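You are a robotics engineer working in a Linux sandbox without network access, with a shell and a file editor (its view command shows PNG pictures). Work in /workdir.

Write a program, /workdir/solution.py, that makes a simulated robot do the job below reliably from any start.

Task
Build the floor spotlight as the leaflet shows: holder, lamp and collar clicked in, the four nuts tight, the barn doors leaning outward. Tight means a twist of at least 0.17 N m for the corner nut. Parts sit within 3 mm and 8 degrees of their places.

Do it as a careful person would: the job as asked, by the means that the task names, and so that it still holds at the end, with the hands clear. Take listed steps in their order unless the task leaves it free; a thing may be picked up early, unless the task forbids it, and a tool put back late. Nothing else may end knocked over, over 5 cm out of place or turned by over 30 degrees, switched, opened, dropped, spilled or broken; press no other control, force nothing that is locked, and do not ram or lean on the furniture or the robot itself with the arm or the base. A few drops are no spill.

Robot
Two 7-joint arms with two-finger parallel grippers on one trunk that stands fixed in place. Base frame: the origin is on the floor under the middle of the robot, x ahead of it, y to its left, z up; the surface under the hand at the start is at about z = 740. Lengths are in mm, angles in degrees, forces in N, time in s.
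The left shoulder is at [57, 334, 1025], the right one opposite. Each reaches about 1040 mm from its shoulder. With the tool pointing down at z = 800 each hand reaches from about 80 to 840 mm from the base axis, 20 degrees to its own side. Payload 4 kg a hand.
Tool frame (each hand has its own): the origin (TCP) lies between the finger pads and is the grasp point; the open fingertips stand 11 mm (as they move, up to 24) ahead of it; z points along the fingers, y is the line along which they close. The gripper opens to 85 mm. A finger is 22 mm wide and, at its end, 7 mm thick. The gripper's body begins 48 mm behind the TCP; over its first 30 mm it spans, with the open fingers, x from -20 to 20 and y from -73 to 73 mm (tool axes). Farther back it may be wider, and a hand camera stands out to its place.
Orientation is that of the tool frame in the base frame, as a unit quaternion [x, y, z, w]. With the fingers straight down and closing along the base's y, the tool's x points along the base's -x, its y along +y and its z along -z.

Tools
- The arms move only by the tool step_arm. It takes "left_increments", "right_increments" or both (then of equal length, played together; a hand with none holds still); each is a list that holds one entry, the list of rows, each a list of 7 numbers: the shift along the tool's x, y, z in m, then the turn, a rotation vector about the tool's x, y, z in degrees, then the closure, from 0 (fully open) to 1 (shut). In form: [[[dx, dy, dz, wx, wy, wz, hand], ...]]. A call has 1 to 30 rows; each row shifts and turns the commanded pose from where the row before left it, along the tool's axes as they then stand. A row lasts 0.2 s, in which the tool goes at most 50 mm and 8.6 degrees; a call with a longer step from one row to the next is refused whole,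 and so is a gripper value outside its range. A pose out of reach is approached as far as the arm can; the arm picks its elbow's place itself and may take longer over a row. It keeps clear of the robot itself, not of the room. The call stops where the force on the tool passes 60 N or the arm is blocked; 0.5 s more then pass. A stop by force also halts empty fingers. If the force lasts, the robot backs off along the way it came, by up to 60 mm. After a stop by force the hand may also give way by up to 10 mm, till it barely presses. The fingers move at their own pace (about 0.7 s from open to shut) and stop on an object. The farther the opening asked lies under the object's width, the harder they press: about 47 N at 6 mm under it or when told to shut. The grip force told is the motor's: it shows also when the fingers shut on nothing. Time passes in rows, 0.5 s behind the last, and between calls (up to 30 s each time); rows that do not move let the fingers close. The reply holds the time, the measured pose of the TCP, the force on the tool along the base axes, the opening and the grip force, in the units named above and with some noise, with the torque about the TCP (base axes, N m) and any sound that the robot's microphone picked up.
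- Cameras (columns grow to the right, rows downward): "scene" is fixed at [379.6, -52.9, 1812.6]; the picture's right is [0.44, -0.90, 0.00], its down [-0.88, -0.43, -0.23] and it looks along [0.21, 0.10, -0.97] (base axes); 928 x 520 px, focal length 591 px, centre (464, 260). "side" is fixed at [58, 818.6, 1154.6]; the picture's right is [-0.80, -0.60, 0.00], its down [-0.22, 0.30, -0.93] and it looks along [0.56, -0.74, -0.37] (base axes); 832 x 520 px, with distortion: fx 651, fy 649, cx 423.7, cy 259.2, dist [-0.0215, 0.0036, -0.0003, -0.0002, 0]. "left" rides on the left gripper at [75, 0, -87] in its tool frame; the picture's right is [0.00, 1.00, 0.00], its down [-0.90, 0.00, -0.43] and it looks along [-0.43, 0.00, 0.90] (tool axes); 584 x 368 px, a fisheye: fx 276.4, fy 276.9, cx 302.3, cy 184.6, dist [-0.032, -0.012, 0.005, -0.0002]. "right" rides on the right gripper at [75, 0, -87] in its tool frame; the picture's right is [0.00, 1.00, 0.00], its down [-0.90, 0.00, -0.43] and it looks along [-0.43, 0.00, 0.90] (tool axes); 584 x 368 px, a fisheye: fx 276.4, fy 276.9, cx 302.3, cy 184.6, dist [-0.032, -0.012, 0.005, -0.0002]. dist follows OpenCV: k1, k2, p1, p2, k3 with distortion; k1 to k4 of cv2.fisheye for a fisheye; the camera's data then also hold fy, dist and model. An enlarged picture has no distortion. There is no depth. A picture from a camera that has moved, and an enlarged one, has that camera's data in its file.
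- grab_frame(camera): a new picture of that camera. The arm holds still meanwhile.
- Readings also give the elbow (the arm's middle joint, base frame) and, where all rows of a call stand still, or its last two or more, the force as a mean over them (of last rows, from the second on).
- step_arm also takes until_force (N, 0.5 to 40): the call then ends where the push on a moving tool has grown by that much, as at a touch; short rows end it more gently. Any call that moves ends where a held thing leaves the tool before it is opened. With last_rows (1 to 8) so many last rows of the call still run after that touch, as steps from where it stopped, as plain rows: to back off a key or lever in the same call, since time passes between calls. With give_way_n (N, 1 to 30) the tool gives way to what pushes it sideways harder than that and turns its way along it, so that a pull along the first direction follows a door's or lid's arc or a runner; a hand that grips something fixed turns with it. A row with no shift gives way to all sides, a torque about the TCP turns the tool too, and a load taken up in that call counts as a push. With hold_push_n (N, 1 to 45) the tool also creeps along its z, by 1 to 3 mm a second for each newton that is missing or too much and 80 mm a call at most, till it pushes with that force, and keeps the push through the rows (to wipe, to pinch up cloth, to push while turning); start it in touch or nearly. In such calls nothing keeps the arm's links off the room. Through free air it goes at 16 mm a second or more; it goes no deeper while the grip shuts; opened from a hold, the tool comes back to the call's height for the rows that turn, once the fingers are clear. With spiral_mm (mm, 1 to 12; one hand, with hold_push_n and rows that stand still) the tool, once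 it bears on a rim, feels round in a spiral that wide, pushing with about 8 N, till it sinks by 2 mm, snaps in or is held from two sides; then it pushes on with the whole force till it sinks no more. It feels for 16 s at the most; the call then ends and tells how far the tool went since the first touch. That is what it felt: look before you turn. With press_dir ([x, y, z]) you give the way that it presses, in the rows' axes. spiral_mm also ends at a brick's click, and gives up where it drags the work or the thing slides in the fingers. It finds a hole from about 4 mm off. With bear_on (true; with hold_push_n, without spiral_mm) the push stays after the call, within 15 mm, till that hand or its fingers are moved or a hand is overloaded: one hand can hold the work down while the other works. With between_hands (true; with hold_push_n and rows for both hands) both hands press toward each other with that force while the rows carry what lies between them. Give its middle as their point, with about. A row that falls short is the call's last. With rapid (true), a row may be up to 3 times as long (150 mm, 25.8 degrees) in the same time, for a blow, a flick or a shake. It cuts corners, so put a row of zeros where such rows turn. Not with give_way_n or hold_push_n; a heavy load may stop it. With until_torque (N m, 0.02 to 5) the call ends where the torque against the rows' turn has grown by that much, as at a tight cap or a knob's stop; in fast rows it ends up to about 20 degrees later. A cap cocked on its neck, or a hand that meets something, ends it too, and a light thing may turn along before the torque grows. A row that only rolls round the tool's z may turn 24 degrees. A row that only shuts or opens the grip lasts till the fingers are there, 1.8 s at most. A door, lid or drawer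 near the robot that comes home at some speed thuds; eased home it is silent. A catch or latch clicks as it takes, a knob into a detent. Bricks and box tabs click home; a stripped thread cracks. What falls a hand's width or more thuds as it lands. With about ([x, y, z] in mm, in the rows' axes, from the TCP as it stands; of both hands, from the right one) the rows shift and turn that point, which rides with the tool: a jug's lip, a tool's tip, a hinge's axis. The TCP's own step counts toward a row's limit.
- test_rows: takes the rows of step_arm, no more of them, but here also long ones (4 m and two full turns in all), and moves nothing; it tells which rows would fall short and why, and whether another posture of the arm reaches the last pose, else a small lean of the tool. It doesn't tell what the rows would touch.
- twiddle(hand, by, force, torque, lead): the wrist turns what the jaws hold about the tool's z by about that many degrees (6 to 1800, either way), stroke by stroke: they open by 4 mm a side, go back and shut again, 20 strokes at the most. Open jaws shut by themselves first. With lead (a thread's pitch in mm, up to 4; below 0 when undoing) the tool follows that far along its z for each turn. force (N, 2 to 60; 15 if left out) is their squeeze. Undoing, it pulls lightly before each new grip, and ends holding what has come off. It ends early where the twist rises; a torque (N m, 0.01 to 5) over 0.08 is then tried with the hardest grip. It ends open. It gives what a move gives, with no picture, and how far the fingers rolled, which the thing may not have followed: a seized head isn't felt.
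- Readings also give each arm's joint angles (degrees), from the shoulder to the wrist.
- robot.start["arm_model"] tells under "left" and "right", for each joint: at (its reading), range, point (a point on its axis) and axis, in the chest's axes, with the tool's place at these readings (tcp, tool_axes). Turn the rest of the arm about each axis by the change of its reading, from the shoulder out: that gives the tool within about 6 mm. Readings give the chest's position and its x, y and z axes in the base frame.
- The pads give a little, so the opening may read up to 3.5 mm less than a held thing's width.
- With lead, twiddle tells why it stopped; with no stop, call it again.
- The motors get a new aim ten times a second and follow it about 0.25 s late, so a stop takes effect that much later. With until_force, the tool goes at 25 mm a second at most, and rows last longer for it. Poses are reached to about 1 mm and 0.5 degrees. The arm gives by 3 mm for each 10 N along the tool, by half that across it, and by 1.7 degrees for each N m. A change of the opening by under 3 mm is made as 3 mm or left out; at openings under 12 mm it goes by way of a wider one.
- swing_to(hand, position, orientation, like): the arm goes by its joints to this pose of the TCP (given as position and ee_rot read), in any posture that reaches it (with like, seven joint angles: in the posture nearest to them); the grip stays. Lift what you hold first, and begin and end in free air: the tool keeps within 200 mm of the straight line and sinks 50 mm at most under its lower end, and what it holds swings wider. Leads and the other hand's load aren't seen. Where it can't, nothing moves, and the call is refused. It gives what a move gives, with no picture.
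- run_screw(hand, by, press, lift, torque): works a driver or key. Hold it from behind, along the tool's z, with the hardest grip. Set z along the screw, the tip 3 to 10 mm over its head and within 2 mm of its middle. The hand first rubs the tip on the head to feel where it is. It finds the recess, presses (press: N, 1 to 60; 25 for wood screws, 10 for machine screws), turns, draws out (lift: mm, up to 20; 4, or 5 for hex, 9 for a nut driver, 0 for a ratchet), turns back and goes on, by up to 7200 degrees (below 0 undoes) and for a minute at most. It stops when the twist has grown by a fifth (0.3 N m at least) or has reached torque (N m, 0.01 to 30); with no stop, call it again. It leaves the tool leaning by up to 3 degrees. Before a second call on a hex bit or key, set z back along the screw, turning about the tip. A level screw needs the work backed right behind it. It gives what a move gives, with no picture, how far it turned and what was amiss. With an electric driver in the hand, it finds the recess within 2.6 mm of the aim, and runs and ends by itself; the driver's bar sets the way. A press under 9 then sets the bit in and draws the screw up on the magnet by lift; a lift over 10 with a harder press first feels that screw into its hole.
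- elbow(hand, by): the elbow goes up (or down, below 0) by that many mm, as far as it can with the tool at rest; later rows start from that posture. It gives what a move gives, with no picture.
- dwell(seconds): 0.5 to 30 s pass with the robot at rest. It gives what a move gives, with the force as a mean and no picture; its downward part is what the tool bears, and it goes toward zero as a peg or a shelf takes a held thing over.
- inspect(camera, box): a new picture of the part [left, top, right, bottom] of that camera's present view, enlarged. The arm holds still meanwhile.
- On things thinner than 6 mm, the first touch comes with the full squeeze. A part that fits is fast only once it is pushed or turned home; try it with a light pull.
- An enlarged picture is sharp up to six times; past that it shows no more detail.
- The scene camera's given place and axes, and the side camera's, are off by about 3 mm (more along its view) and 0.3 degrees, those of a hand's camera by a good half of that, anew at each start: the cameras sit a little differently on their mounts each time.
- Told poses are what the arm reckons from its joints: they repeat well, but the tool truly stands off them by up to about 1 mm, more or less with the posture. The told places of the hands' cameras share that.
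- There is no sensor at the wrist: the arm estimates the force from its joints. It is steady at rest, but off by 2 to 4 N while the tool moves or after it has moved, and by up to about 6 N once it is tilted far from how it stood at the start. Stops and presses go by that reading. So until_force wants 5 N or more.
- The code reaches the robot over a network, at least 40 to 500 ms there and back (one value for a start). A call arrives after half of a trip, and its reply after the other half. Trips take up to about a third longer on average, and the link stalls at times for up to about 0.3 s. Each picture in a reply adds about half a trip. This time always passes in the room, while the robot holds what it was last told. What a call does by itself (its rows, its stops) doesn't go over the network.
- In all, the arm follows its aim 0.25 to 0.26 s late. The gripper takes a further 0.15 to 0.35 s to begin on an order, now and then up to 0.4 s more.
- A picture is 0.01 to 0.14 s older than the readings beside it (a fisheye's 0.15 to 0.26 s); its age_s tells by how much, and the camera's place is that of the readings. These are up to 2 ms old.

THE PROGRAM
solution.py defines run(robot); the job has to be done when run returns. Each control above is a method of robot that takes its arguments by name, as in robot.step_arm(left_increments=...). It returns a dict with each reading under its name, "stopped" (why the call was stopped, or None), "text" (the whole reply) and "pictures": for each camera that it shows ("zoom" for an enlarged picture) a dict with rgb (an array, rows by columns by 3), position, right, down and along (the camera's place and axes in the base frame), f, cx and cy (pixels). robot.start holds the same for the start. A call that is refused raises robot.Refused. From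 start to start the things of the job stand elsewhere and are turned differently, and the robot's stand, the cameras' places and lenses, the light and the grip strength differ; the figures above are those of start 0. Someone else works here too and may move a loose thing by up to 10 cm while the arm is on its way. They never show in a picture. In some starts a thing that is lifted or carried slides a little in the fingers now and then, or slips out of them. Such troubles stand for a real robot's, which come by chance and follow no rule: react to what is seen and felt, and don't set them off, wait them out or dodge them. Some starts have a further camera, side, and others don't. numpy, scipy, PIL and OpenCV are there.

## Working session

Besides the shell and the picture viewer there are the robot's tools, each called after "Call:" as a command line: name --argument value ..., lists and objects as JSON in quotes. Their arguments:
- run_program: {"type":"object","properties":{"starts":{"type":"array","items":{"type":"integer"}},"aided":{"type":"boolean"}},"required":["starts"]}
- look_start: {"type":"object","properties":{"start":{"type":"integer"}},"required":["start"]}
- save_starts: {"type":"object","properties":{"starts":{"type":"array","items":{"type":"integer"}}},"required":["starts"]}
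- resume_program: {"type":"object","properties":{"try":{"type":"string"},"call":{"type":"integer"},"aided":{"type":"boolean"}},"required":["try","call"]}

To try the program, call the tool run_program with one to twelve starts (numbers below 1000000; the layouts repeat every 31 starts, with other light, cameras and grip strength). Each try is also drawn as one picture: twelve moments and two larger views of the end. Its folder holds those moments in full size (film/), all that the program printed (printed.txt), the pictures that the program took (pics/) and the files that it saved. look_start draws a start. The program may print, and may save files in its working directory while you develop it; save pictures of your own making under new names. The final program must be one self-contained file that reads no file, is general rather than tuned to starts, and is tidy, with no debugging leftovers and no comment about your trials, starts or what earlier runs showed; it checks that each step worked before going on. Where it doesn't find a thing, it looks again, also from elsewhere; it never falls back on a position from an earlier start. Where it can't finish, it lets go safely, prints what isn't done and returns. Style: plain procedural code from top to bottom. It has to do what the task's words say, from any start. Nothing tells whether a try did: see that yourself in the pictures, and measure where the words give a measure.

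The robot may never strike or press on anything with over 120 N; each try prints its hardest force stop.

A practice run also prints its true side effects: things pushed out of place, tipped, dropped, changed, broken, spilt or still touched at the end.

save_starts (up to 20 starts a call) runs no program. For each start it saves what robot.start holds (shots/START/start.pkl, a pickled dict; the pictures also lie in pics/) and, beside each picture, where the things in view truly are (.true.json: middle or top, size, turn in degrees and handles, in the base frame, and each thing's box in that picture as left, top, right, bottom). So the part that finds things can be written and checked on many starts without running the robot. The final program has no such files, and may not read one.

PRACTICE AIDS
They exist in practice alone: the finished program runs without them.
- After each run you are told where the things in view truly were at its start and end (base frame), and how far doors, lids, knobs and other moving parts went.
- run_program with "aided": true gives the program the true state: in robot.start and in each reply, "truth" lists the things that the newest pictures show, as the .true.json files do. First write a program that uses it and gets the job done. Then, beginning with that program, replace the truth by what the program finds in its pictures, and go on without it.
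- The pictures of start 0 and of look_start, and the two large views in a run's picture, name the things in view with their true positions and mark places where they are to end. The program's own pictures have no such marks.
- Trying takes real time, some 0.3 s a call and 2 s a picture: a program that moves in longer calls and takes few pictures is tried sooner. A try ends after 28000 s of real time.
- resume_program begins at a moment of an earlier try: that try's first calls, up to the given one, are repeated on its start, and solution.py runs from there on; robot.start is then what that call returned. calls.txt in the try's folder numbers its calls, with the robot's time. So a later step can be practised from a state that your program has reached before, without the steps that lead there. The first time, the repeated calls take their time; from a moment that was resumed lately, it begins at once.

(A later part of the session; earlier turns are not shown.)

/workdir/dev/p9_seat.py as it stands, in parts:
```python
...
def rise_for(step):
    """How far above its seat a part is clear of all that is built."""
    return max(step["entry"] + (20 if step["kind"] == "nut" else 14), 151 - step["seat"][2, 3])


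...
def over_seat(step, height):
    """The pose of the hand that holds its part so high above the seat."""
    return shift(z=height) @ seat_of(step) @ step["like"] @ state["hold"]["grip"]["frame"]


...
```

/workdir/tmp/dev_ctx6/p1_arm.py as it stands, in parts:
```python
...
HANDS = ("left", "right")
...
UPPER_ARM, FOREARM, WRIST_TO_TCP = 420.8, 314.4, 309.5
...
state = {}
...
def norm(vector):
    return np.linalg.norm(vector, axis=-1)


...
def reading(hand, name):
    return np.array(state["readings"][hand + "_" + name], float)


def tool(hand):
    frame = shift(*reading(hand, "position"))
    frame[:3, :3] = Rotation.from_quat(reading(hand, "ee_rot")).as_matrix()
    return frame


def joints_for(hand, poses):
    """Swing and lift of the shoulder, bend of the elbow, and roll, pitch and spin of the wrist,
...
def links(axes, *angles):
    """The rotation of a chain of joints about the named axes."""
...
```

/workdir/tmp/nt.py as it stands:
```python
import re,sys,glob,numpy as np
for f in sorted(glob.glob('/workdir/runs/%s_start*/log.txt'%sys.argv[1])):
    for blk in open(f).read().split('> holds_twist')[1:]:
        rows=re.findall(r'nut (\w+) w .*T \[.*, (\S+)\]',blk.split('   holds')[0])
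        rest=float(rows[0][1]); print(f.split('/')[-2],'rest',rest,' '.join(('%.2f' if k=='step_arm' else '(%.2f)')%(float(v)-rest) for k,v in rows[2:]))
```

```bash
cd /workdir && cat > tmp/ck.py <<'EOF'
import glob,sys,pickle,time
for f in sorted(glob.glob('/workdir/dev/p[1-9]_*.py')): exec(open(f).read())
np.set_printoptions(precision=1,suppress=True,linewidth=200)
def load(run,n):
    state.update(pickle.load(open('/workdir/runs/%s/ck%04d.pkl'%(run,n),'rb'))); state.setdefault('grips',{})
    return next(s for s in state['steps'] if not s['done'])
EOF
python3 - <<'EOF'
exec(open('/workdir/tmp/ck.py').read())
for run,n,h in (('030_start21',900,'left'),('030_start24',665,'left'),('030_start27',313,'right'),('030_start24',265,'right'),('030_start5',1104,'right'),('030_start5',1106,'right'),('030_start5',1108,'right')):
    st=load(run,n); print(run,n,h,reading(h,'joint angles'),joints_for(h,tool(h)),tool(h)[:3,3],reading(h,'elbow'))
hv=over_seat(st,rise_for(st)); print(hv[:3,3],joints_for('right',hv))
print(state['readings']['arm_model']['left'] if 0 else [j['range'] for j in state['readings']['arm_model']['left']['joints']] if 'joints' in state['readings']['arm_model']['left'] else state['readings']['arm_model']['left'].keys())
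EOF
sed -n '901,907p' runs/030_start21/calls.txt; sed -n '666,673p' runs/030_start24/calls.txt; sed -n '314,318p' runs/030_start27/calls.txt
```

```text
030_start21 900 left [ -38.7   20.6   42.1  103.   164.8  -62.6 -164.1] [ 69.8  17.8 101.9   0.1  60.6  -0.5] [197.3 705.5 959.9] [ 173.9  431.1 1416.9]
030_start24 665 left [ -41.4   19.8   38.6  103.2  166.   -61.9 -165.2] [ 70.2  17.6 102.2  -0.1  60.3   0. ] [195.8 706.1 960.2] [ 165.1  432.  1419.1]
030_start27 313 right [   3.9   46.7   -3.9  117.   -92.8   75.8 -151.3] [  6.8  46.5 116.9 -86.3 -78.4 -28.4] [452.3  21.4 958.9] [ 366.  -315.1 1314. ]
030_start24 265 right [ -32.4   46.5  -17.4  125.   -96.1   66.2 -143.3] [-19.7  44.6 125.3 -81.8 -78.4 -34.9] [ 541.2 -183.3  961. ] [ 314.1 -498.1 1315.9]
030_start5 1104 right [  33.7   38.2   45.    84.2  127.7 -101.1 -172. ] [ 7.7 33.1 83.1 34.7 86.   7.6] [ 451.5  -99.5 1001.1] [ 283.  -189.9 1353.1]
030_start5 1106 right [  55.8   77.5  126.    44.    90.1 -115.1 -175.4] [ 37.9  50.1  42.6 -18.2  87.9  29.7] [620.  -16.2 985.8] [ 304.1    2.2 1111.2]
030_start5 1108 right [  56.4   77.9  126.2   44.2   90.  -114.  -175.5] [ 38.4  50.3  42.6 -19.   87.   30.1] [623.  -11.7 984.3] [ 301.    5. 1108.]
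[693.8  75.4 961.1] [ 46.6  59.8  35.8 -37.3  75.5  38.6]
dict_keys(['at', 'range', 'point', 'axis', 'slides', 'tcp', 'tool_axes'])
901 1555.5 s step_arm
902 1556.3 s elbow
903 1557.5 s step_arm
904 1562.5 s step_arm
905 1573.6 s swing_to
906 1574.7 s dwell
907 1574.7 s inspect
666 1187.8 s step_arm
667 1188.6 s step_arm
668 1189.6 s elbow
669 1191.3 s step_arm
670 1194.3 s step_arm
671 1206.1 s swing_to
672 1207.3 s dwell
673 1207.5 s inspect
314 558.7 s step_arm
315 560.7 s step_arm
316 574.5 s swing_to
317 575.6 s elbow
318 577.5 s step_arm
```

```bash
cd /workdir && cat > tmp/ej.py <<'EOF'
exec(open('/workdir/tmp/ck.py').read())
dev=[];
for d in sorted(glob.glob('/workdir/runs/%s_start*'%sys.argv[1])):
    out=[]; last={h:False for h in HANDS}
    for f in sorted(glob.glob(d+'/ck*.pkl')):
        state.update(pickle.load(open(f,'rb')))
        st=next((s['kind'] for s in state['steps'] if not s['done']),'')
        for h in HANDS:
            q=reading(h,'joint angles'); m=joints_for(h,tool(h))
            e=state['shoulder'][h]+UPPER_ARM*links('ZY',*np.radians(m[:2]))[:,2]; dev.append((norm(e-reading(h,'elbow')),e[2]-reading(h,'elbow')[2],*np.abs(q)))
            flip=q[5]<0
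            if flip!=last[h]: out.append('%s%s@%s(%s)'%(h[0],'-' if flip else '+',f[-8:-4].lstrip('0'),st[:4]))
            last[h]=flip
    print(d.split('start')[-1],' '.join(out))
print(np.percentile(dev,[50,90,97,99.5,100],axis=0)); print(state['readings']['arm_model']['left']['range'])
EOF
python3 tmp/ej.py 030
```

```text
Traceback (most recent call last):
  File "/workdir/tmp/ej.py", line 1, in <module>
    exec(open('/workdir/tmp/ck.py').read())
    ~~~~^^^^^^^^^^^^^^^^^^^^^^^^^^^^^^^^^^^
  File "<string>", line 2, in <module>
  File "<string>", line 3, in <module>
  File "/workdir/tmp/nt.py", line 5, in <module>
    rest=float(rows[0][1]); print(f.split('/')[-2],'rest',rest,' '.join(('%.2f' if k=='step_arm' else '(%.2f)')%(float(v)-rest) for k,v in rows[2:]))
               ~~~~^^^
IndexError: list index out of range
```

```bash
cd /workdir && mv tmp/nt.py tmp/nutlog.py; ls dev tmp | head -150; wc -l dev/p*.py; cat dev/build.sh
```

```text
dev:
build.sh
dbg.py
e1.py
e2.py
e3.py
e4.py
e5.py
e6.py
harness.py
kin_test.py
lg.sh
lib0.py
meas.py
mont.py
old_p1_arm.py
ov.sh
p1_arm.py
p2_mesh.py
p3_parts.py
p4_find.py
p5_plan.py
p6_see.py
p7_move.py
p8_job.py
p9_seat.py

tmp:
a.txt
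b.txt
c0left.pkl
c1.py
cases.txt
ck.py
cs.py
d1.py
dev_ctx5
dev_ctx6
e1.py
e2.py
e3.py
ed.py
ej.py
f1.py
f2.py
f3.py
f4.py
f5.py
g1.out
g1.py
g2.py
g3.py
g4.py
g5.py
g6.py
grips.pkl
h1.py
l1.py
le.py
lp.py
m.png
m1.py
m2.py
m3.py
m4.py
m5.py
m6.py
nutlog.py
o4.png
old_s
r1.py
s0.pkl
s0.png
s1.pkl
s1.png
s10.pkl
s10.png
s11.pkl
s11.png
s12.pkl
s12.png
s13.pkl
s13.png
s14.pkl
s14.png
s15.pkl
s15.png
s16.pkl
s16.png
s17.pkl
s17.png
s18.pkl
s18.png
s19.pkl
s19.png
s2.pkl
s2.png
s20.pkl
s20.png
s21.pkl
s21.png
s22.pkl
s22.png
s23.pkl
s23.png
s24.pkl
s24.png
s25.pkl
s25.png
s26.pkl
s26.png
s27.pkl
s27.png
s28.pkl
s28.png
s29.pkl
s29.png
s3.pkl
s3.png
s30.pkl
s30.png
s4.pkl
s4.png
s5.pkl
s5.png
s6.pkl
s6.png
s7.pkl
s7.png
s8.pkl
s8.png
s9.pkl
s9.png
sc0.png
sc12.png
sc16.png
sc4.png
sc8.png
sl.py
st0.py
st1.py
st2.py
st3.py
sv.py
sy.py
t1.py
tr.py
v1.py
v2.py
x_a.py
   201 dev/p1_arm.py
   188 dev/p2_mesh.py
   157 dev/p3_parts.py
   286 dev/p4_find.py
   326 dev/p5_plan.py
   124 dev/p6_see.py
   141 dev/p7_move.py
   270 dev/p8_job.py
   388 dev/p9_seat.py
  2081 total
#!/bin/bash
# usage: build.sh final | build.sh dev [STOP] [RESUME.pkl] [extra.py]
cd /workdir
cat dev/p[1-9]_*.py > solution.py
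if [ "$1" = dev ]; then
  echo "STOP=${2:-None}; RESUME='${3:+/workdir/$3}'; TRACED='survey pick_up pass_over set_down put_home refine tighten study make_sure recover nudge click_in put_aside find_chassis check_seat seek call_witness feel_in holds_twist'.split()" >> solution.py
  cat dev/harness.py >> solution.py
  [ -n "$4" ] && cat $4 >> solution.py
fi
python3 -c "import ast;ast.parse(open('/workdir/solution.py').read())" && wc -l solution.py
```

```bash
cd /workdir && cat dev/p1_arm.py
```

```text
import cv2
import numpy as np
from scipy import ndimage
from scipy.spatial.transform import Rotation

TABLE = 740.0
HANDS = ("left", "right")
SIDE = {"left": 1, "right": -1}
UPPER_ARM, FOREARM, WRIST_TO_TCP = 420.8, 314.4, 309.5
X, Y, Z = np.eye(3)
CROSS = {"Y": np.cross(np.eye(3), Y), "Z": np.cross(np.eye(3), Z)}

state = {}


# ---------------------------------------------------------------- frames (4 x 4, mm and degrees)

def shift(x=0.0, y=0.0, z=0.0):
    frame = np.eye(4)
    frame[:3, 3] = x, y, z
    return frame


def turn(vector):
    frame = np.eye(4)
    frame[:3, :3] = cv2.Rodrigues(np.radians(np.asarray(vector, float)))[0]
    return frame


def turn_x(angle):
    return turn(X * angle)


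def turn_y(angle):
    return turn(Y * angle)


def turn_z(angle):
    return turn(Z * angle)


def inv(frame):
    return np.linalg.inv(frame)


def carry(frame, points):
    return np.asarray(points, float) @ frame[:3, :3].T + frame[:3, 3]


def norm(vector):
    return np.linalg.norm(vector, axis=-1)


def unit(vector):
    return vector / np.maximum(norm(vector), 1e-9)[..., None]


def turn_vector(frame):
    return Rotation.from_matrix(frame[:3, :3]).as_rotvec(degrees=True)


def angle_between(a, b):
    return float(np.degrees(np.arctan2(norm(np.cross(a, b)), np.dot(a, b))))


def turn_onto(a, b):
    """The shortest turn that takes direction a to direction b."""
    return turn(unit(np.cross(a, b)) * angle_between(a, b))


def placed(frame, position):
    frame = frame.copy()
    frame[:3, 3] = position
    return frame


def heading(vector):
    return float(np.degrees(np.arctan2(vector[1], vector[0])))


def wrap(angle):
    return (angle + 180) % 360 - 180


DOWN = turn_y(180)


# ---------------------------------------------------------------- the arms

def call(control, **arguments):
    reply = getattr(state["robot"], control)(**arguments)
    state["readings"].update(reply)
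    heard = " ".join(row for row in reply["text"].split("\n") if row.startswith("heard"))
    state["clicks"] += heard.count("snap") - heard.count("pop")
    return reply


def reading(hand, name):
    return np.array(state["readings"][hand + "_" + name], float)


def tool(hand):
    frame = shift(*reading(hand, "position"))
    frame[:3, :3] = Rotation.from_quat(reading(hand, "ee_rot")).as_matrix()
    return frame


def joints_for(hand, poses):
    """Swing and lift of the shoulder, bend of the elbow, and roll, pitch and spin of the wrist,
    with the elbow straight up. A wrist out of reach gives a bend of 0."""
    wrist = poses[..., :3, 3] - WRIST_TO_TCP * poses[..., :3, 2] - state["shoulder"][hand]
    length = norm(wrist)
    swing = np.arctan2(wrist[..., 1], wrist[..., 0])
    bend = np.arccos(np.clip((length ** 2 - UPPER_ARM ** 2 - FOREARM ** 2) / (2 * UPPER_ARM * FOREARM), -1, 1))
    lift = np.arccos(wrist[..., 2] / length) - np.arctan2(FOREARM * np.sin(bend), UPPER_ARM + FOREARM * np.cos(bend))
    local = np.swapaxes(links("ZY", swing, lift + bend), -1, -2) @ poses[..., :3, :3]
    roll = (np.arctan2(local[..., 1, 2], local[..., 0, 2]) + np.pi / 2) % np.pi - np.pi / 2
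    pitch = np.arctan2(local[..., 0, 2] * np.cos(roll) + local[..., 1, 2] * np.sin(roll), local[..., 2, 2])
    rest = np.swapaxes(links("ZY", roll, pitch), -1, -2) @ local
    return np.degrees(np.stack([swing, lift, bend, roll, pitch, np.arctan2(-rest[..., 1, 0], -rest[..., 0, 0])], -1))


def links(axes, *angles):
    """The rotation of a chain of joints about the named axes."""
    rotation = np.eye(3)
    for axis, angle in zip(axes, angles):
        cross, angle = CROSS[axis], np.asarray(angle)[..., None, None]
        rotation = rotation @ (np.eye(3) + np.sin(angle) * cross + (1 - np.cos(angle)) * (cross @ cross))
    return rotation


def pose_for(hand, joints):
    swing, lift, bend, roll, pitch, spin = np.radians(joints)
    upper, fore, pose = links("ZY", swing, lift), links("ZY", swing, lift + bend), np.eye(4)
    pose[:3, :3] = fore @ links("ZYZ", roll, pitch, spin + np.pi)
    return placed(pose, state["shoulder"][hand] + UPPER_ARM * upper[:, 2] + FOREARM * fore[:, 2] + WRIST_TO_TCP * pose[:3, 2])


def strain(hand, poses):
    """How awkward the poses are for the arm: 0 when easy, infinite when out of reach."""
    swing, lift, bend, _, pitch, spin = np.moveaxis(joints_for(hand, poses), -1, 0)
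    margins = np.stack([(bend - 12) / 20, (135 - bend) / 20, (113 - np.abs(pitch)) / 10, (145 - np.abs(spin)) / 50,
                        (lift - 3) / 15, (swing * SIDE[hand] + 70) / 20])
    return np.where((margins > 0).all(0), (np.clip(1 - margins, 0, None) ** 2).sum(0), np.inf)


def between(start, end, count):
    """Poses along the straight way from start to end, the start left out."""
    vector = turn_vector(inv(start) @ end)
    return [placed(start @ turn(vector * part), start[:3, 3] * (1 - part) + end[:3, 3] * part)
            for part in np.arange(1, count + 1) / count]


def rows_between(start, end, stride=46.0):
    return max(norm(end[:3, 3] - start[:3, 3]) / stride, norm(turn_vector(inv(start) @ end)) / 8)


def straight(start, end, stride=46.0):
    return between(start, end, int(rows_between(start, end, stride)) + 1)


def follow(hand, poses, **options):
    """Plays the poses as rows, and keeps the pose that the arm aims at in step with its readings. Returns the last reply."""
    for first in range(0, len(poses), 26):
        path = [state["aim"][hand], *straight(state["aim"][hand], poses[first]), *poses[first + 1:first + 26]]
        steps = [inv(before) @ after for before, after in zip(path, path[1:])]
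        rows = [[float(value) for value in (*step[:3, 3] / 1000, *turn_vector(step), state["closure"][hand])] for step in steps]
        reply = call("step_arm", **{hand + "_increments": [rows]}, **options)
        miss, ended = norm(path[-1][:3, 3] - tool(hand)[:3, 3]), reply["stopped"] or "hold_push_n" in options
        state["aim"][hand] = tool(hand) if ended or miss > 1.8 else between(path[-1], tool(hand), 2)[0]
        if ended or miss > 15:
            break
    return reply


def line(hand, pose, stride=46.0, **options):
    return follow(hand, straight(state["aim"][hand], pose, stride), **options)


def set_grip(hand, width):
    state["closure"][hand] = float(np.clip(1 - width / 85, 0, 1))
    follow(hand, [state["aim"][hand]])
    return float(reading(hand, "grip_width"))


def swing(hand, pose):
    like = np.insert(joints_for(hand, pose), 2, 0) * [-SIDE[hand], 1, 1, 1, SIDE[hand], 1, SIDE[hand]]
    reply = call("swing_to", hand=hand, position=pose[:3, 3].tolist(), like=like.tolist(),
                 orientation=Rotation.from_matrix(pose[:3, :3]).as_quat().tolist())
    state["aim"][hand] = tool(hand) if reply["stopped"] else pose


def arc(hand, start, end):
    """Poses from start to end along which the joints turn evenly, the wrist's spin unwinding as it must."""
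    first, last = joints_for(hand, start), joints_for(hand, end)
    actual = reading(hand, "joint angles")[6] * SIDE[hand]
    first[5] = actual + wrap(first[5] - actual) if abs(first[5]) > 145 else first[5]
    fine = [pose_for(hand, joints) for joints in np.linspace(first, last, 25)]
    lengths = np.cumsum([0] + [rows_between(a, b) for a, b in zip(fine, fine[1:])])
    parts = np.interp(np.linspace(0, lengths[-1], int(lengths[-1]) + 2), lengths, np.linspace(0, 1, 25))
    return [pose_for(hand, first + (last - first) * part) for part in parts[1:-1]] + [end]
```

```bash
cd /workdir && cat dev/p7_move.py
```

```text
# ---------------------------------------------------------------- moving through free air

class Trouble(Exception):
    """An action did not go as planned."""


def held_by(hand):
    return state["hold"] if state["hold"] and state["hold"]["hand"] == hand else None


def arm_points(hand):
    """Points on a hand and its forearm."""
    forearm = np.linspace(carry(tool(hand), -WRIST_TO_TCP * Z), reading(hand, "elbow"), 8)
    return np.vstack([carry(tool(hand), hand_points(hand_boxes(0, 85), 4)), *(forearm + 55 * way for way in (X, Y, Z, -X, -Y, -Z))])


def raised(hand, pose, height):
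    """The pose lifted to the height, and drawn toward the shoulder as far as the reach demands."""
    inward = unit((state["shoulder"][hand] - pose[:3, 3]) * (1, 1, 0))
    poses = np.array([shift(*(inward * pull + Z * max(0, height - pose[2, 3]))) @ pose for pull in range(0, 200, 15)])
    reached = np.isfinite(strain(hand, poses))
    return poses[reached.argmax()] if reached.any() else None


def hazard(hand, path, points):
    """By how much the hand and its load lack room along the path. They may have less near its ends."""
    width, hold = float(reading(hand, "grip_width")), held_by(hand)
    boxes = hand_boxes(width, width)
    if hold:
        load = carry(inv(hold["grip"]["frame"]), SHAPES[hold["thing"]["kind"]]["points"])
        load = np.vstack([load, load * (1, -1, 1)])
        boxes = np.vstack([boxes, np.float32([(load.min(0), load.max(0))])])
    corners, tall = hand_points(boxes, 2), points[points[:, 2] > TABLE + 60]
    gaps = np.array([min(room(pose, boxes, points), carry(pose, corners)[:, 2].min() - TABLE - 25, arm_room(hand, pose, tall)) for pose in path])
    gone = np.cumsum([0] + [46 * rows_between(a, b) for a, b in zip(path, path[1:])])
    wanted = np.minimum(20, np.minimum(gaps[0] - 1 + gone / 5, gaps[-1] - 1 + (gone[-1] - gone) / 5))
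    return float((np.clip(wanted - gaps, 0, None) ** 2).sum())


def ways_between(hand, start, goal):
    """Ever higher ways from the start to the goal."""
    if rows_between(start, goal) < 4:
        yield straight(start, goal, 25)
    for height in range(int(min(start[2, 3], goal[2, 3])), 1150, 30):
        for back in (0, 80):
            first, last = (raised(hand, pose @ shift(z=-back), height) for pose in (start, goal))
            if first is not None and last is not None:
                yield straight(start, first, 30) + [first] + arc(hand, first, last) + [last] + straight(last, goal, 30)
    yield arc(hand, start, goal)


def travel(hand, goal):
    """Takes the hand to the goal by the lowest way that is clear of the things and of the other arm."""
    start, without = state["aim"][hand], [state["hold"]["thing"]] if held_by(hand) else []
    points = np.float32(np.vstack([obstacles(start[:3, 3], without), obstacles(goal[:3, 3], without), arm_points(other_than(hand))]))
    least, best = np.inf, None
    for path in ways_between(hand, start, goal):
        lack = hazard(hand, [start] + path, points)
        if lack < least - 4:
            least, best = lack, path
        if least < 4:
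            break
    if follow(hand, best)["stopped"]:
        raise Trouble("the arm was stopped on its way")
    if rows_between(tool(hand), goal, 15) > 1:
        swing(hand, goal)
    if rows_between(tool(hand), goal, 2) > 1:
        line(hand, goal)
    carry_along()


def carry_along():
    if state["hold"]:
        state["hold"]["thing"]["pose"] = tool(state["hold"]["hand"]) @ inv(state["hold"]["grip"]["frame"])


def park(hand):
    """Takes the arm out of the scene camera's view and out of the other arm's way."""
    pose = shift(197, 706 * SIDE[hand], 960) @ turn_z(180 + 70 * SIDE[hand]) @ DOWN
    if rows_between(tool(hand), pose) > 1:
        travel(hand, pose)
        call("elbow", hand=hand, by=200)
        state["aim"][hand] = tool(hand)


def viewpoint(hand, pose, back=100):
    """A pose from which the hand sees what it is to grip at the given one."""
    for distance in range(back, 20, -15):
        view = raised(hand, pose @ shift(z=-distance), TABLE + 95)
        if view is not None:
            return view
    return pose @ shift(z=-30)


def vantage(point, distance):
    """The hand that best sees the point from above, and two poses, side by side, from which to look."""
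    points, options = obstacles(point), []
    for hand in HANDS:
        outward = shift(*point) @ turn_z(heading(point - state["shoulder"][hand]))
        for lean in range(-10, 61, 10):
            for spin in (180, 135, 225):
                poses = np.array([outward @ turn_y(-lean) @ turn_x(roll) @ turn_z(spin) @ DOWN @ shift(z=-distance) for roll in (-14, 14)])
                crowded = any(room(pose, hand_boxes(0, 85), points) < 20 or arm_room(hand, pose, points) < 10 for pose in poses)
                options.append((strain(hand, poses).max() + abs(lean - 10) / 20 + abs(spin - 180) / 200 + 99 * crowded, hand, poses))
    return min(options, key=lambda option: option[0])[1:]


def witness_poses(hand, thing, drop):
    """Two poses from which the free hand sees the part in the other hand from different sides, leaving that room to go down by drop."""
    centre, blockers, arm = centre_of(thing), blockers_of(thing), arm_points(other_than(hand))
    points = np.float32(np.vstack([obstacles(centre, [thing]), arm, arm - Z * drop / 2, arm - Z * drop]))
    marks = carry(thing["pose"], SHAPES[thing["kind"]]["skin"][:24])
    poses = np.array([shift(*centre) @ turn_z(yaw) @ turn_y(-lean) @ turn_z(spin) @ DOWN @ shift(z=-distance) for yaw in range(0, 360, 15)
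                      for lean in (50, 65, 80) for spin in (180, 135, 225) for distance in (170, 240)])
    views = []
    for pose, cost in zip(poses, strain(hand, poses)):
        if cost < 1 and room(pose, hand_boxes(0, 85) * np.float32((1.15, 1.15, 1)), points) > 24 and arm_room(hand, pose, points) > 40:
            eye = (pose @ state["lenses"][hand]["mount"])[:3, 3]
            unseen = np.any([hidden(carry(inv(other), eye), carry(inv(other), marks), shape) for shape, other in blockers], 0).mean()
            cost += 4 * unseen + 8 * max(0, 0.45 - facing(thing, eye)) + norm(eye - centre) / 250 + SIDE[hand] * pose[1, 2] / 2
            views.append((cost, unit(eye - centre), pose))
    if not views:
        return []
    costs, rays, poses = map(np.array, zip(*views))
    joints = joints_for(hand, poses)
    pairs = costs[:, None] + costs + 1 / (norm(np.cross(rays[:, None], rays)) + 0.02) + norm(joints[:, None] - joints) / 120
    return [poses[index] for index in sorted(np.unravel_index(pairs.argmin(), pairs.shape), key=lambda index: -costs[index])]


def press(hand, poses, force, **options):
    """Plays the poses while the hand presses straight down with that force."""
    return follow(hand, poses, hold_push_n=float(force), press_dir=(-tool(hand)[2, :3]).tolist(), **options)


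def relieve(hand):
    """Raises the hand till it no longer presses down."""
    for _ in range(4):
        if reading(hand, "ft_force")[2] > 4:
            line(hand, shift(z=0.6 * reading(hand, "ft_force")[2]) @ state["aim"][hand])
```

```bash
cd /workdir && cat dev/p8_job.py
```

```text
# ---------------------------------------------------------------- knowing where things are

def loose(kind):
    return [thing for thing in of_kind(kind) if "seat" not in thing]


def forget(thing):
    state["things"] = [other for other in state["things"] if other is not thing]


def lose(thing):
    """Notes that the thing has to be sought, beginning where it was."""
    forget(thing)
    state["lost at"] = np.append(centre_of(thing)[:2], TABLE)
    raise Trouble("the %s is not where it was" % thing["kind"])


def survey():
    """Seeks what is missing in the scene camera's pictures."""
    for hand in HANDS:
        park(hand)
    pictures, known = scene_tiles(), len(state["things"])
    read_table(pictures, plan_view(pictures, (-50, -750), (1100, 1150), 1.5))
    for thing in state["things"][known:]:
        thing.update(survey=state["readings"]["time"], unsure=known > 0 or thing.get("unsure") or thing["kind"] in ("leaf", "lamp"))
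    return pictures


def study(point, half):
    """Seeks what is missing within half (mm) of the point, with a hand's camera and from two sides."""
    hand, poses = vantage(point, 1.8 * half)
    park(other_than(hand))
    set_grip(hand, 85)
    pictures, views, known = [], [], len(state["things"])
    for pose in poses:
        travel(hand, pose)
        pictures.append(look(hand, point, half))
        views.append(plan_view(pictures[-1:], point[:2] - half, point[:2] + half, 1.0))
        views[-1]["image"][silhouette(*hand_solid(hand), views[-1])] = 0
    read_close_up(pictures, views)
    for thing in state["things"][known:]:
        thing["unsure"] = norm((centre_of(thing) - point)[:2]) > half - radius_of(SHAPES[thing["kind"]]) > 30


def make_sure(thing):
    """Finds a doubtful thing anew from nearby, or notes that it is none."""
    count, place = len(of_kind(thing["kind"])), centre_of(thing)
    forget(thing)
    study(np.append(place[:2], TABLE + 10), 100)
    if len(of_kind(thing["kind"])) < count:
        state["refuted"].append((thing["kind"], thing["pose"][:3, 3]))
        lose(thing)


def seek(kind):
    """Looks for a loose part of that kind: from above, then all over the table from nearby."""
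    survey()
    low, high = state["table"].min(0), state["table"].max(0)
    for y in np.arange(high[1] - 130, low[1], -200):
        for x in np.arange(low[0] + 130, high[0], 200):
            if not loose(kind) and cv2.pointPolygonTest(state["table"], (x, y), True) > -30:
                study(np.array([x, y, TABLE]), 150)
    if not loose(kind):
        state["refuted"], state["troubles"] = [], state["troubles"] + 3
        raise Trouble("no %s is to be seen" % kind)


def find_chassis():
    """Finds the chassis, and its front by the label. What is built on it goes along."""
    if "chassis" in state:
        move(state["chassis"], shift(x=5000) @ state["chassis"]["pose"])
        state["things"] = [thing for thing in state["things"] if thing is not state["chassis"]]
    for _ in range(3):
        pictures = survey()
        for chassis in of_kind("chassis"):
            chassis["pose"] = max((chassis["pose"] @ like for like in likes("chassis")),
                                  key=lambda pose: sum(lettering(picture, pose) for picture in pictures))
            if "chassis" in state:
                move(state["chassis"], chassis["pose"])
            else:
                state["things"].append({"kind": "studs", "pose": chassis["pose"], "seat": np.eye(4)})
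            chassis["seat"], state["chassis"] = np.eye(4), chassis
            return
    raise Trouble("the chassis is not to be seen")


def enough(score):
    """Whether so many of a thing's edges show that it is there. Less will do each time a step has gone wrong."""
    return score > 0.38 * 0.9 ** state["troubles"]


def settle(thing, pose):
    """Sets a thing to its pose as seen from nearby. The scene camera's error, thus known, is taken off what it saw with it."""
    survey_time, error = thing.pop("survey", None), pose[:3, 3] - thing["pose"][:3, 3]
    for other in state["things"]:
        if other.get("survey", -1) == survey_time and angle_between(pose[2, :3], thing["pose"][2, :3]) < 1:
            move(other, shift(*error[:2]) @ other["pose"])
    thing["pose"] = pose


def play_of(thing):
    """How far off a thing's pose may be: little in height and tilt if it lies flat or stands upright."""
    flat = min(angle_between(thing["pose"][2, :3], lie[2, :3]) for lie in (*KINDS[thing["kind"]]["lies"], np.eye(4))) < 3
    return (2, 2, 1, 0.3, 0.3, 3) if flat and thing["kind"] != "mount" else (2, 2, 2, 3, 3, 3)


def refine(hand, thing):
    """Looks at a thing and its neighbours from where the hand is, and corrects their poses."""
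    half = radius_of(SHAPES[thing["kind"]]) + 45
    picture = look(hand, centre_of(thing), half)
    pose, score = locate(thing, [picture], 14, play_of(thing))
    if not enough(score):
        lose(thing)
    settle(thing, pose)
    for other in state["things"]:
        if "survey" in other and "seat" not in other and other["kind"] != "leaflet" \
                and norm(centre_of(other) - centre_of(thing)) < half + radius_of(SHAPES[other["kind"]]) / 2:
            pose, score = locate(other, [picture], 6, play_of(other), swivel=2)
            if score > 0.45:
                other["pose"] = pose
                del other["survey"]


def refine_assembly(hand):
    """Looks at what is built from where the hand is, and corrects its pose: by the mount, once that hides the chassis."""
    picture, play = look(hand, carry(state["chassis"]["pose"], Z * 90), 105), (2, 2, 0.7, 0.15, 0.15, 2)
    for marker in [mount for mount in of_kind("mount") if "seat" in mount] + [state["chassis"]]:
        pose, score = locate(marker, [picture], 14, play, swivel=3)
        if score < 0.5:
            farther, better = locate(marker, [picture], 30, play, swivel=18)
            pose, score = (farther, better) if better > score + 0.08 else (pose, score)
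        if enough(score):
            state["chassis"].pop("survey", None)
            return move(state["chassis"], pose @ inv(marker["pose"]) @ state["chassis"]["pose"])
    find_chassis()
    raise Trouble("the chassis is not where it was")


def seat_of(step):
    host = of_kind(step["host"])[0]
    return host["pose"] @ inv(host["seat"]) @ step["seat"]


# ---------------------------------------------------------------- taking and passing on

def slide_axes(hand):
    """The ways in which a part can slide in the fingers, and the axis about which it can turn there."""
    return tool(hand)[:3, (2, 0, 1)]


def gripped(hand, grip):
    return max(0.9, grip["width"] - 5) < reading(hand, "grip_width") < grip["width"] + 3


def check_hold():
    """Makes sure that the part is still in the hand, and measures how it sits there."""
    hold = state["hold"]
    hand, thing, grip = hold["hand"], hold["thing"], hold["grip"]
    carry_along()
    if not gripped(hand, grip):
        raise Trouble("the %s has slipped" % thing["kind"])
    if facing(thing, (tool(hand) @ state["lenses"][hand]["mount"])[:3, 3]) < 0.25:
        return
    picture, firm = look(hand, centre_of(thing), radius_of(SHAPES[thing["kind"]]) + 12), grip["cost"] < 1.5
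    play = (1, 1, 0.25, 0.7, 0.7, 3) if firm else (1.5, 1.5, 1, 4, 2, 4)
    sights = [locate(thing, [picture], 5, play, slide_axes(hand), 9)]
    for twist in () if sights[0][1] > (0.55 if firm else 0.65) else (0,) if firm else (0, 10, -10):
        thing["pose"] = tool(hand) @ turn_z(twist) @ inv(grip["frame"])
        pose, score = locate(thing, [picture], 15, np.maximum(play, (2, 2, 0, 0, 0, 5)), slide_axes(hand), 35)
        sights.append((pose, score - (0.15 if firm else 0.05)))
    thing["pose"], score = max(sights, key=lambda sight: sight[1])
    hold["grip"] = {**grip, "frame": inv(thing["pose"]) @ tool(hand)}
    if not enough(score + 0.03):
        put_aside()
        raise Trouble("the %s sits badly in the hand" % thing["kind"])


def close_on(hand, thing, grip):
    """Goes in from a little way off and grips the thing. For a shallow grip the fingertips ride on the table."""
    goal = thing["pose"] @ grip["frame"]
    if over_table(goal, grip) < 1.2:
        goal = shift(z=-0.6 - over_table(goal, grip)) @ goal
    line(hand, goal, 5, until_force=8)
    if norm(tool(hand)[:3, 3] - goal[:3, 3]) < 3:
        set_grip(hand, 0)
        if gripped(hand, grip):
            frame = inv(thing["pose"]) @ tool(hand)
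            frame = frame @ shift(y=carry(inv(frame), grip["frame"][:3, 3])[1])
            return {"hand": hand, "thing": thing, "grip": {**grip, "frame": frame}, "origin": thing["pose"]}
    open_and_leave(hand, grip)
    thing.update(views=[], unsure=True)
    grip["cost"] += 2
    raise Trouble("the %s could not be gripped" % thing["kind"])


def open_and_leave(hand, grip, back=35):
    set_grip(hand, opening_for(min(grip["width"], reading(hand, "grip_width") + 1)))
    line(hand, state["aim"][hand] @ shift(z=-back), 12)


def lift_for(thing):
    """How far a part has to rise to be free of what holds it."""
    place = carry(inv(state["chassis"]["pose"]) @ thing["pose"], SHAPES[thing["kind"]]["points"])
    return max(40, 140 - place[:, 2].min()) if np.abs(place[:, :2].mean(0)).max() < 56 else 40


def pick_up(thing, way):
    hand, grip, thing["pose"] = way["hand"], way["grip"], way["pose"]
    set_grip(hand, opening_for(grip["width"]))
    travel(hand, thing["pose"] @ grip["frame"] @ shift(z=-30))
    picture = look(hand, centre_of(thing), radius_of(SHAPES[thing["kind"]]) + 15)
    pose, score = locate(thing, [picture], 3, (0.7, 0.7, 0.4, 0.4, 0.4, 1), swivel=0)
    if not enough(score + 0.05):
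        lose(thing)
    thing["pose"], lift = pose, lift_for(thing)
    line(hand, pose @ grip["frame"] @ shift(z=-24))
    state["hold"] = close_on(hand, thing, grip)
    line(hand, shift(z=lift) @ state["aim"][hand], 10)
    check_hold()


def pass_over(plan):
    hold, grip = state["hold"], plan["taken"]
    giver, taker, thing = hold["hand"], other_than(hold["hand"]), hold["thing"]
    travel(giver, plan["meeting"] @ hold["grip"]["frame"])
    check_hold()
    set_grip(taker, 60)
    travel(taker, thing["pose"] @ grip["frame"] @ shift(z=-80))
    picture = look(taker, centre_of(thing), radius_of(SHAPES[thing["kind"]]) + 15)
    thing["pose"] = locate(thing, [picture], 5, (1.5, 1.5, 1.5, 1, 1, 3), slide_axes(giver))[0]
    set_grip(taker, opening_for(grip["width"]))
    line(taker, thing["pose"] @ grip["frame"] @ shift(z=-28), 20)
    state["hold"] = {**close_on(taker, thing, grip), "origin": hold["origin"]}
    thing["handover"] = thing.get("handover", 0) + 1
    open_and_leave(giver, hold["grip"], 80)
    park(giver)
    check_hold()


def lower_and_let_go(goal):
    """Lowers the part in the hand till it bears on something, and leaves it there."""
    hold = state["hold"]
    line(hold["hand"], goal, 5, until_force=6)
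    carry_along()
    hold["thing"].update(views=[], unsure=hold["thing"]["kind"] in ("leaf", "lamp"))
    state["hold"] = None
    open_and_leave(hold["hand"], hold["grip"])


def set_down(way):
    hold = state["hold"]
    hand, thing = hold["hand"], hold["thing"]
    travel(hand, shift(z=40) @ way["pose"] @ hold["grip"]["frame"])
    lower_and_let_go(shift(z=-2 * SHY) @ way["pose"] @ hold["grip"]["frame"])
    thing.update(pose=shift(z=-SHY) @ way["pose"], relay=thing.get("relay", 0) + 1)


def put_aside():
    """Sets the part in the hand down: where it was taken from, else on a free place."""
    hold = state["hold"]
    thing, kind = hold["thing"], hold["thing"]["kind"]
    spots = [spot for spot, _ in free_spots(kind, [thing])[:200:5]]
    options = [[shift(*spot) @ resting(kind, turn_z(yaw) @ placed(lie, (0, 0, 0))) for lie in lies for yaw in range(0, 360, 30)]
               for lies in (KINDS[kind]["lies"], [thing["pose"]]) for spot in spots]
    for poses in [[hold["origin"]]] + options:
        for way in ways_to_hold(kind, shift(z=SHY) @ poses, [hold["grip"]], [thing], 40, [hold["hand"]]):
            return set_down(way)
    lower_and_let_go(shift(z=TABLE - tool(hold["hand"])[2, 3]) @ state["aim"][hold["hand"]])
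```

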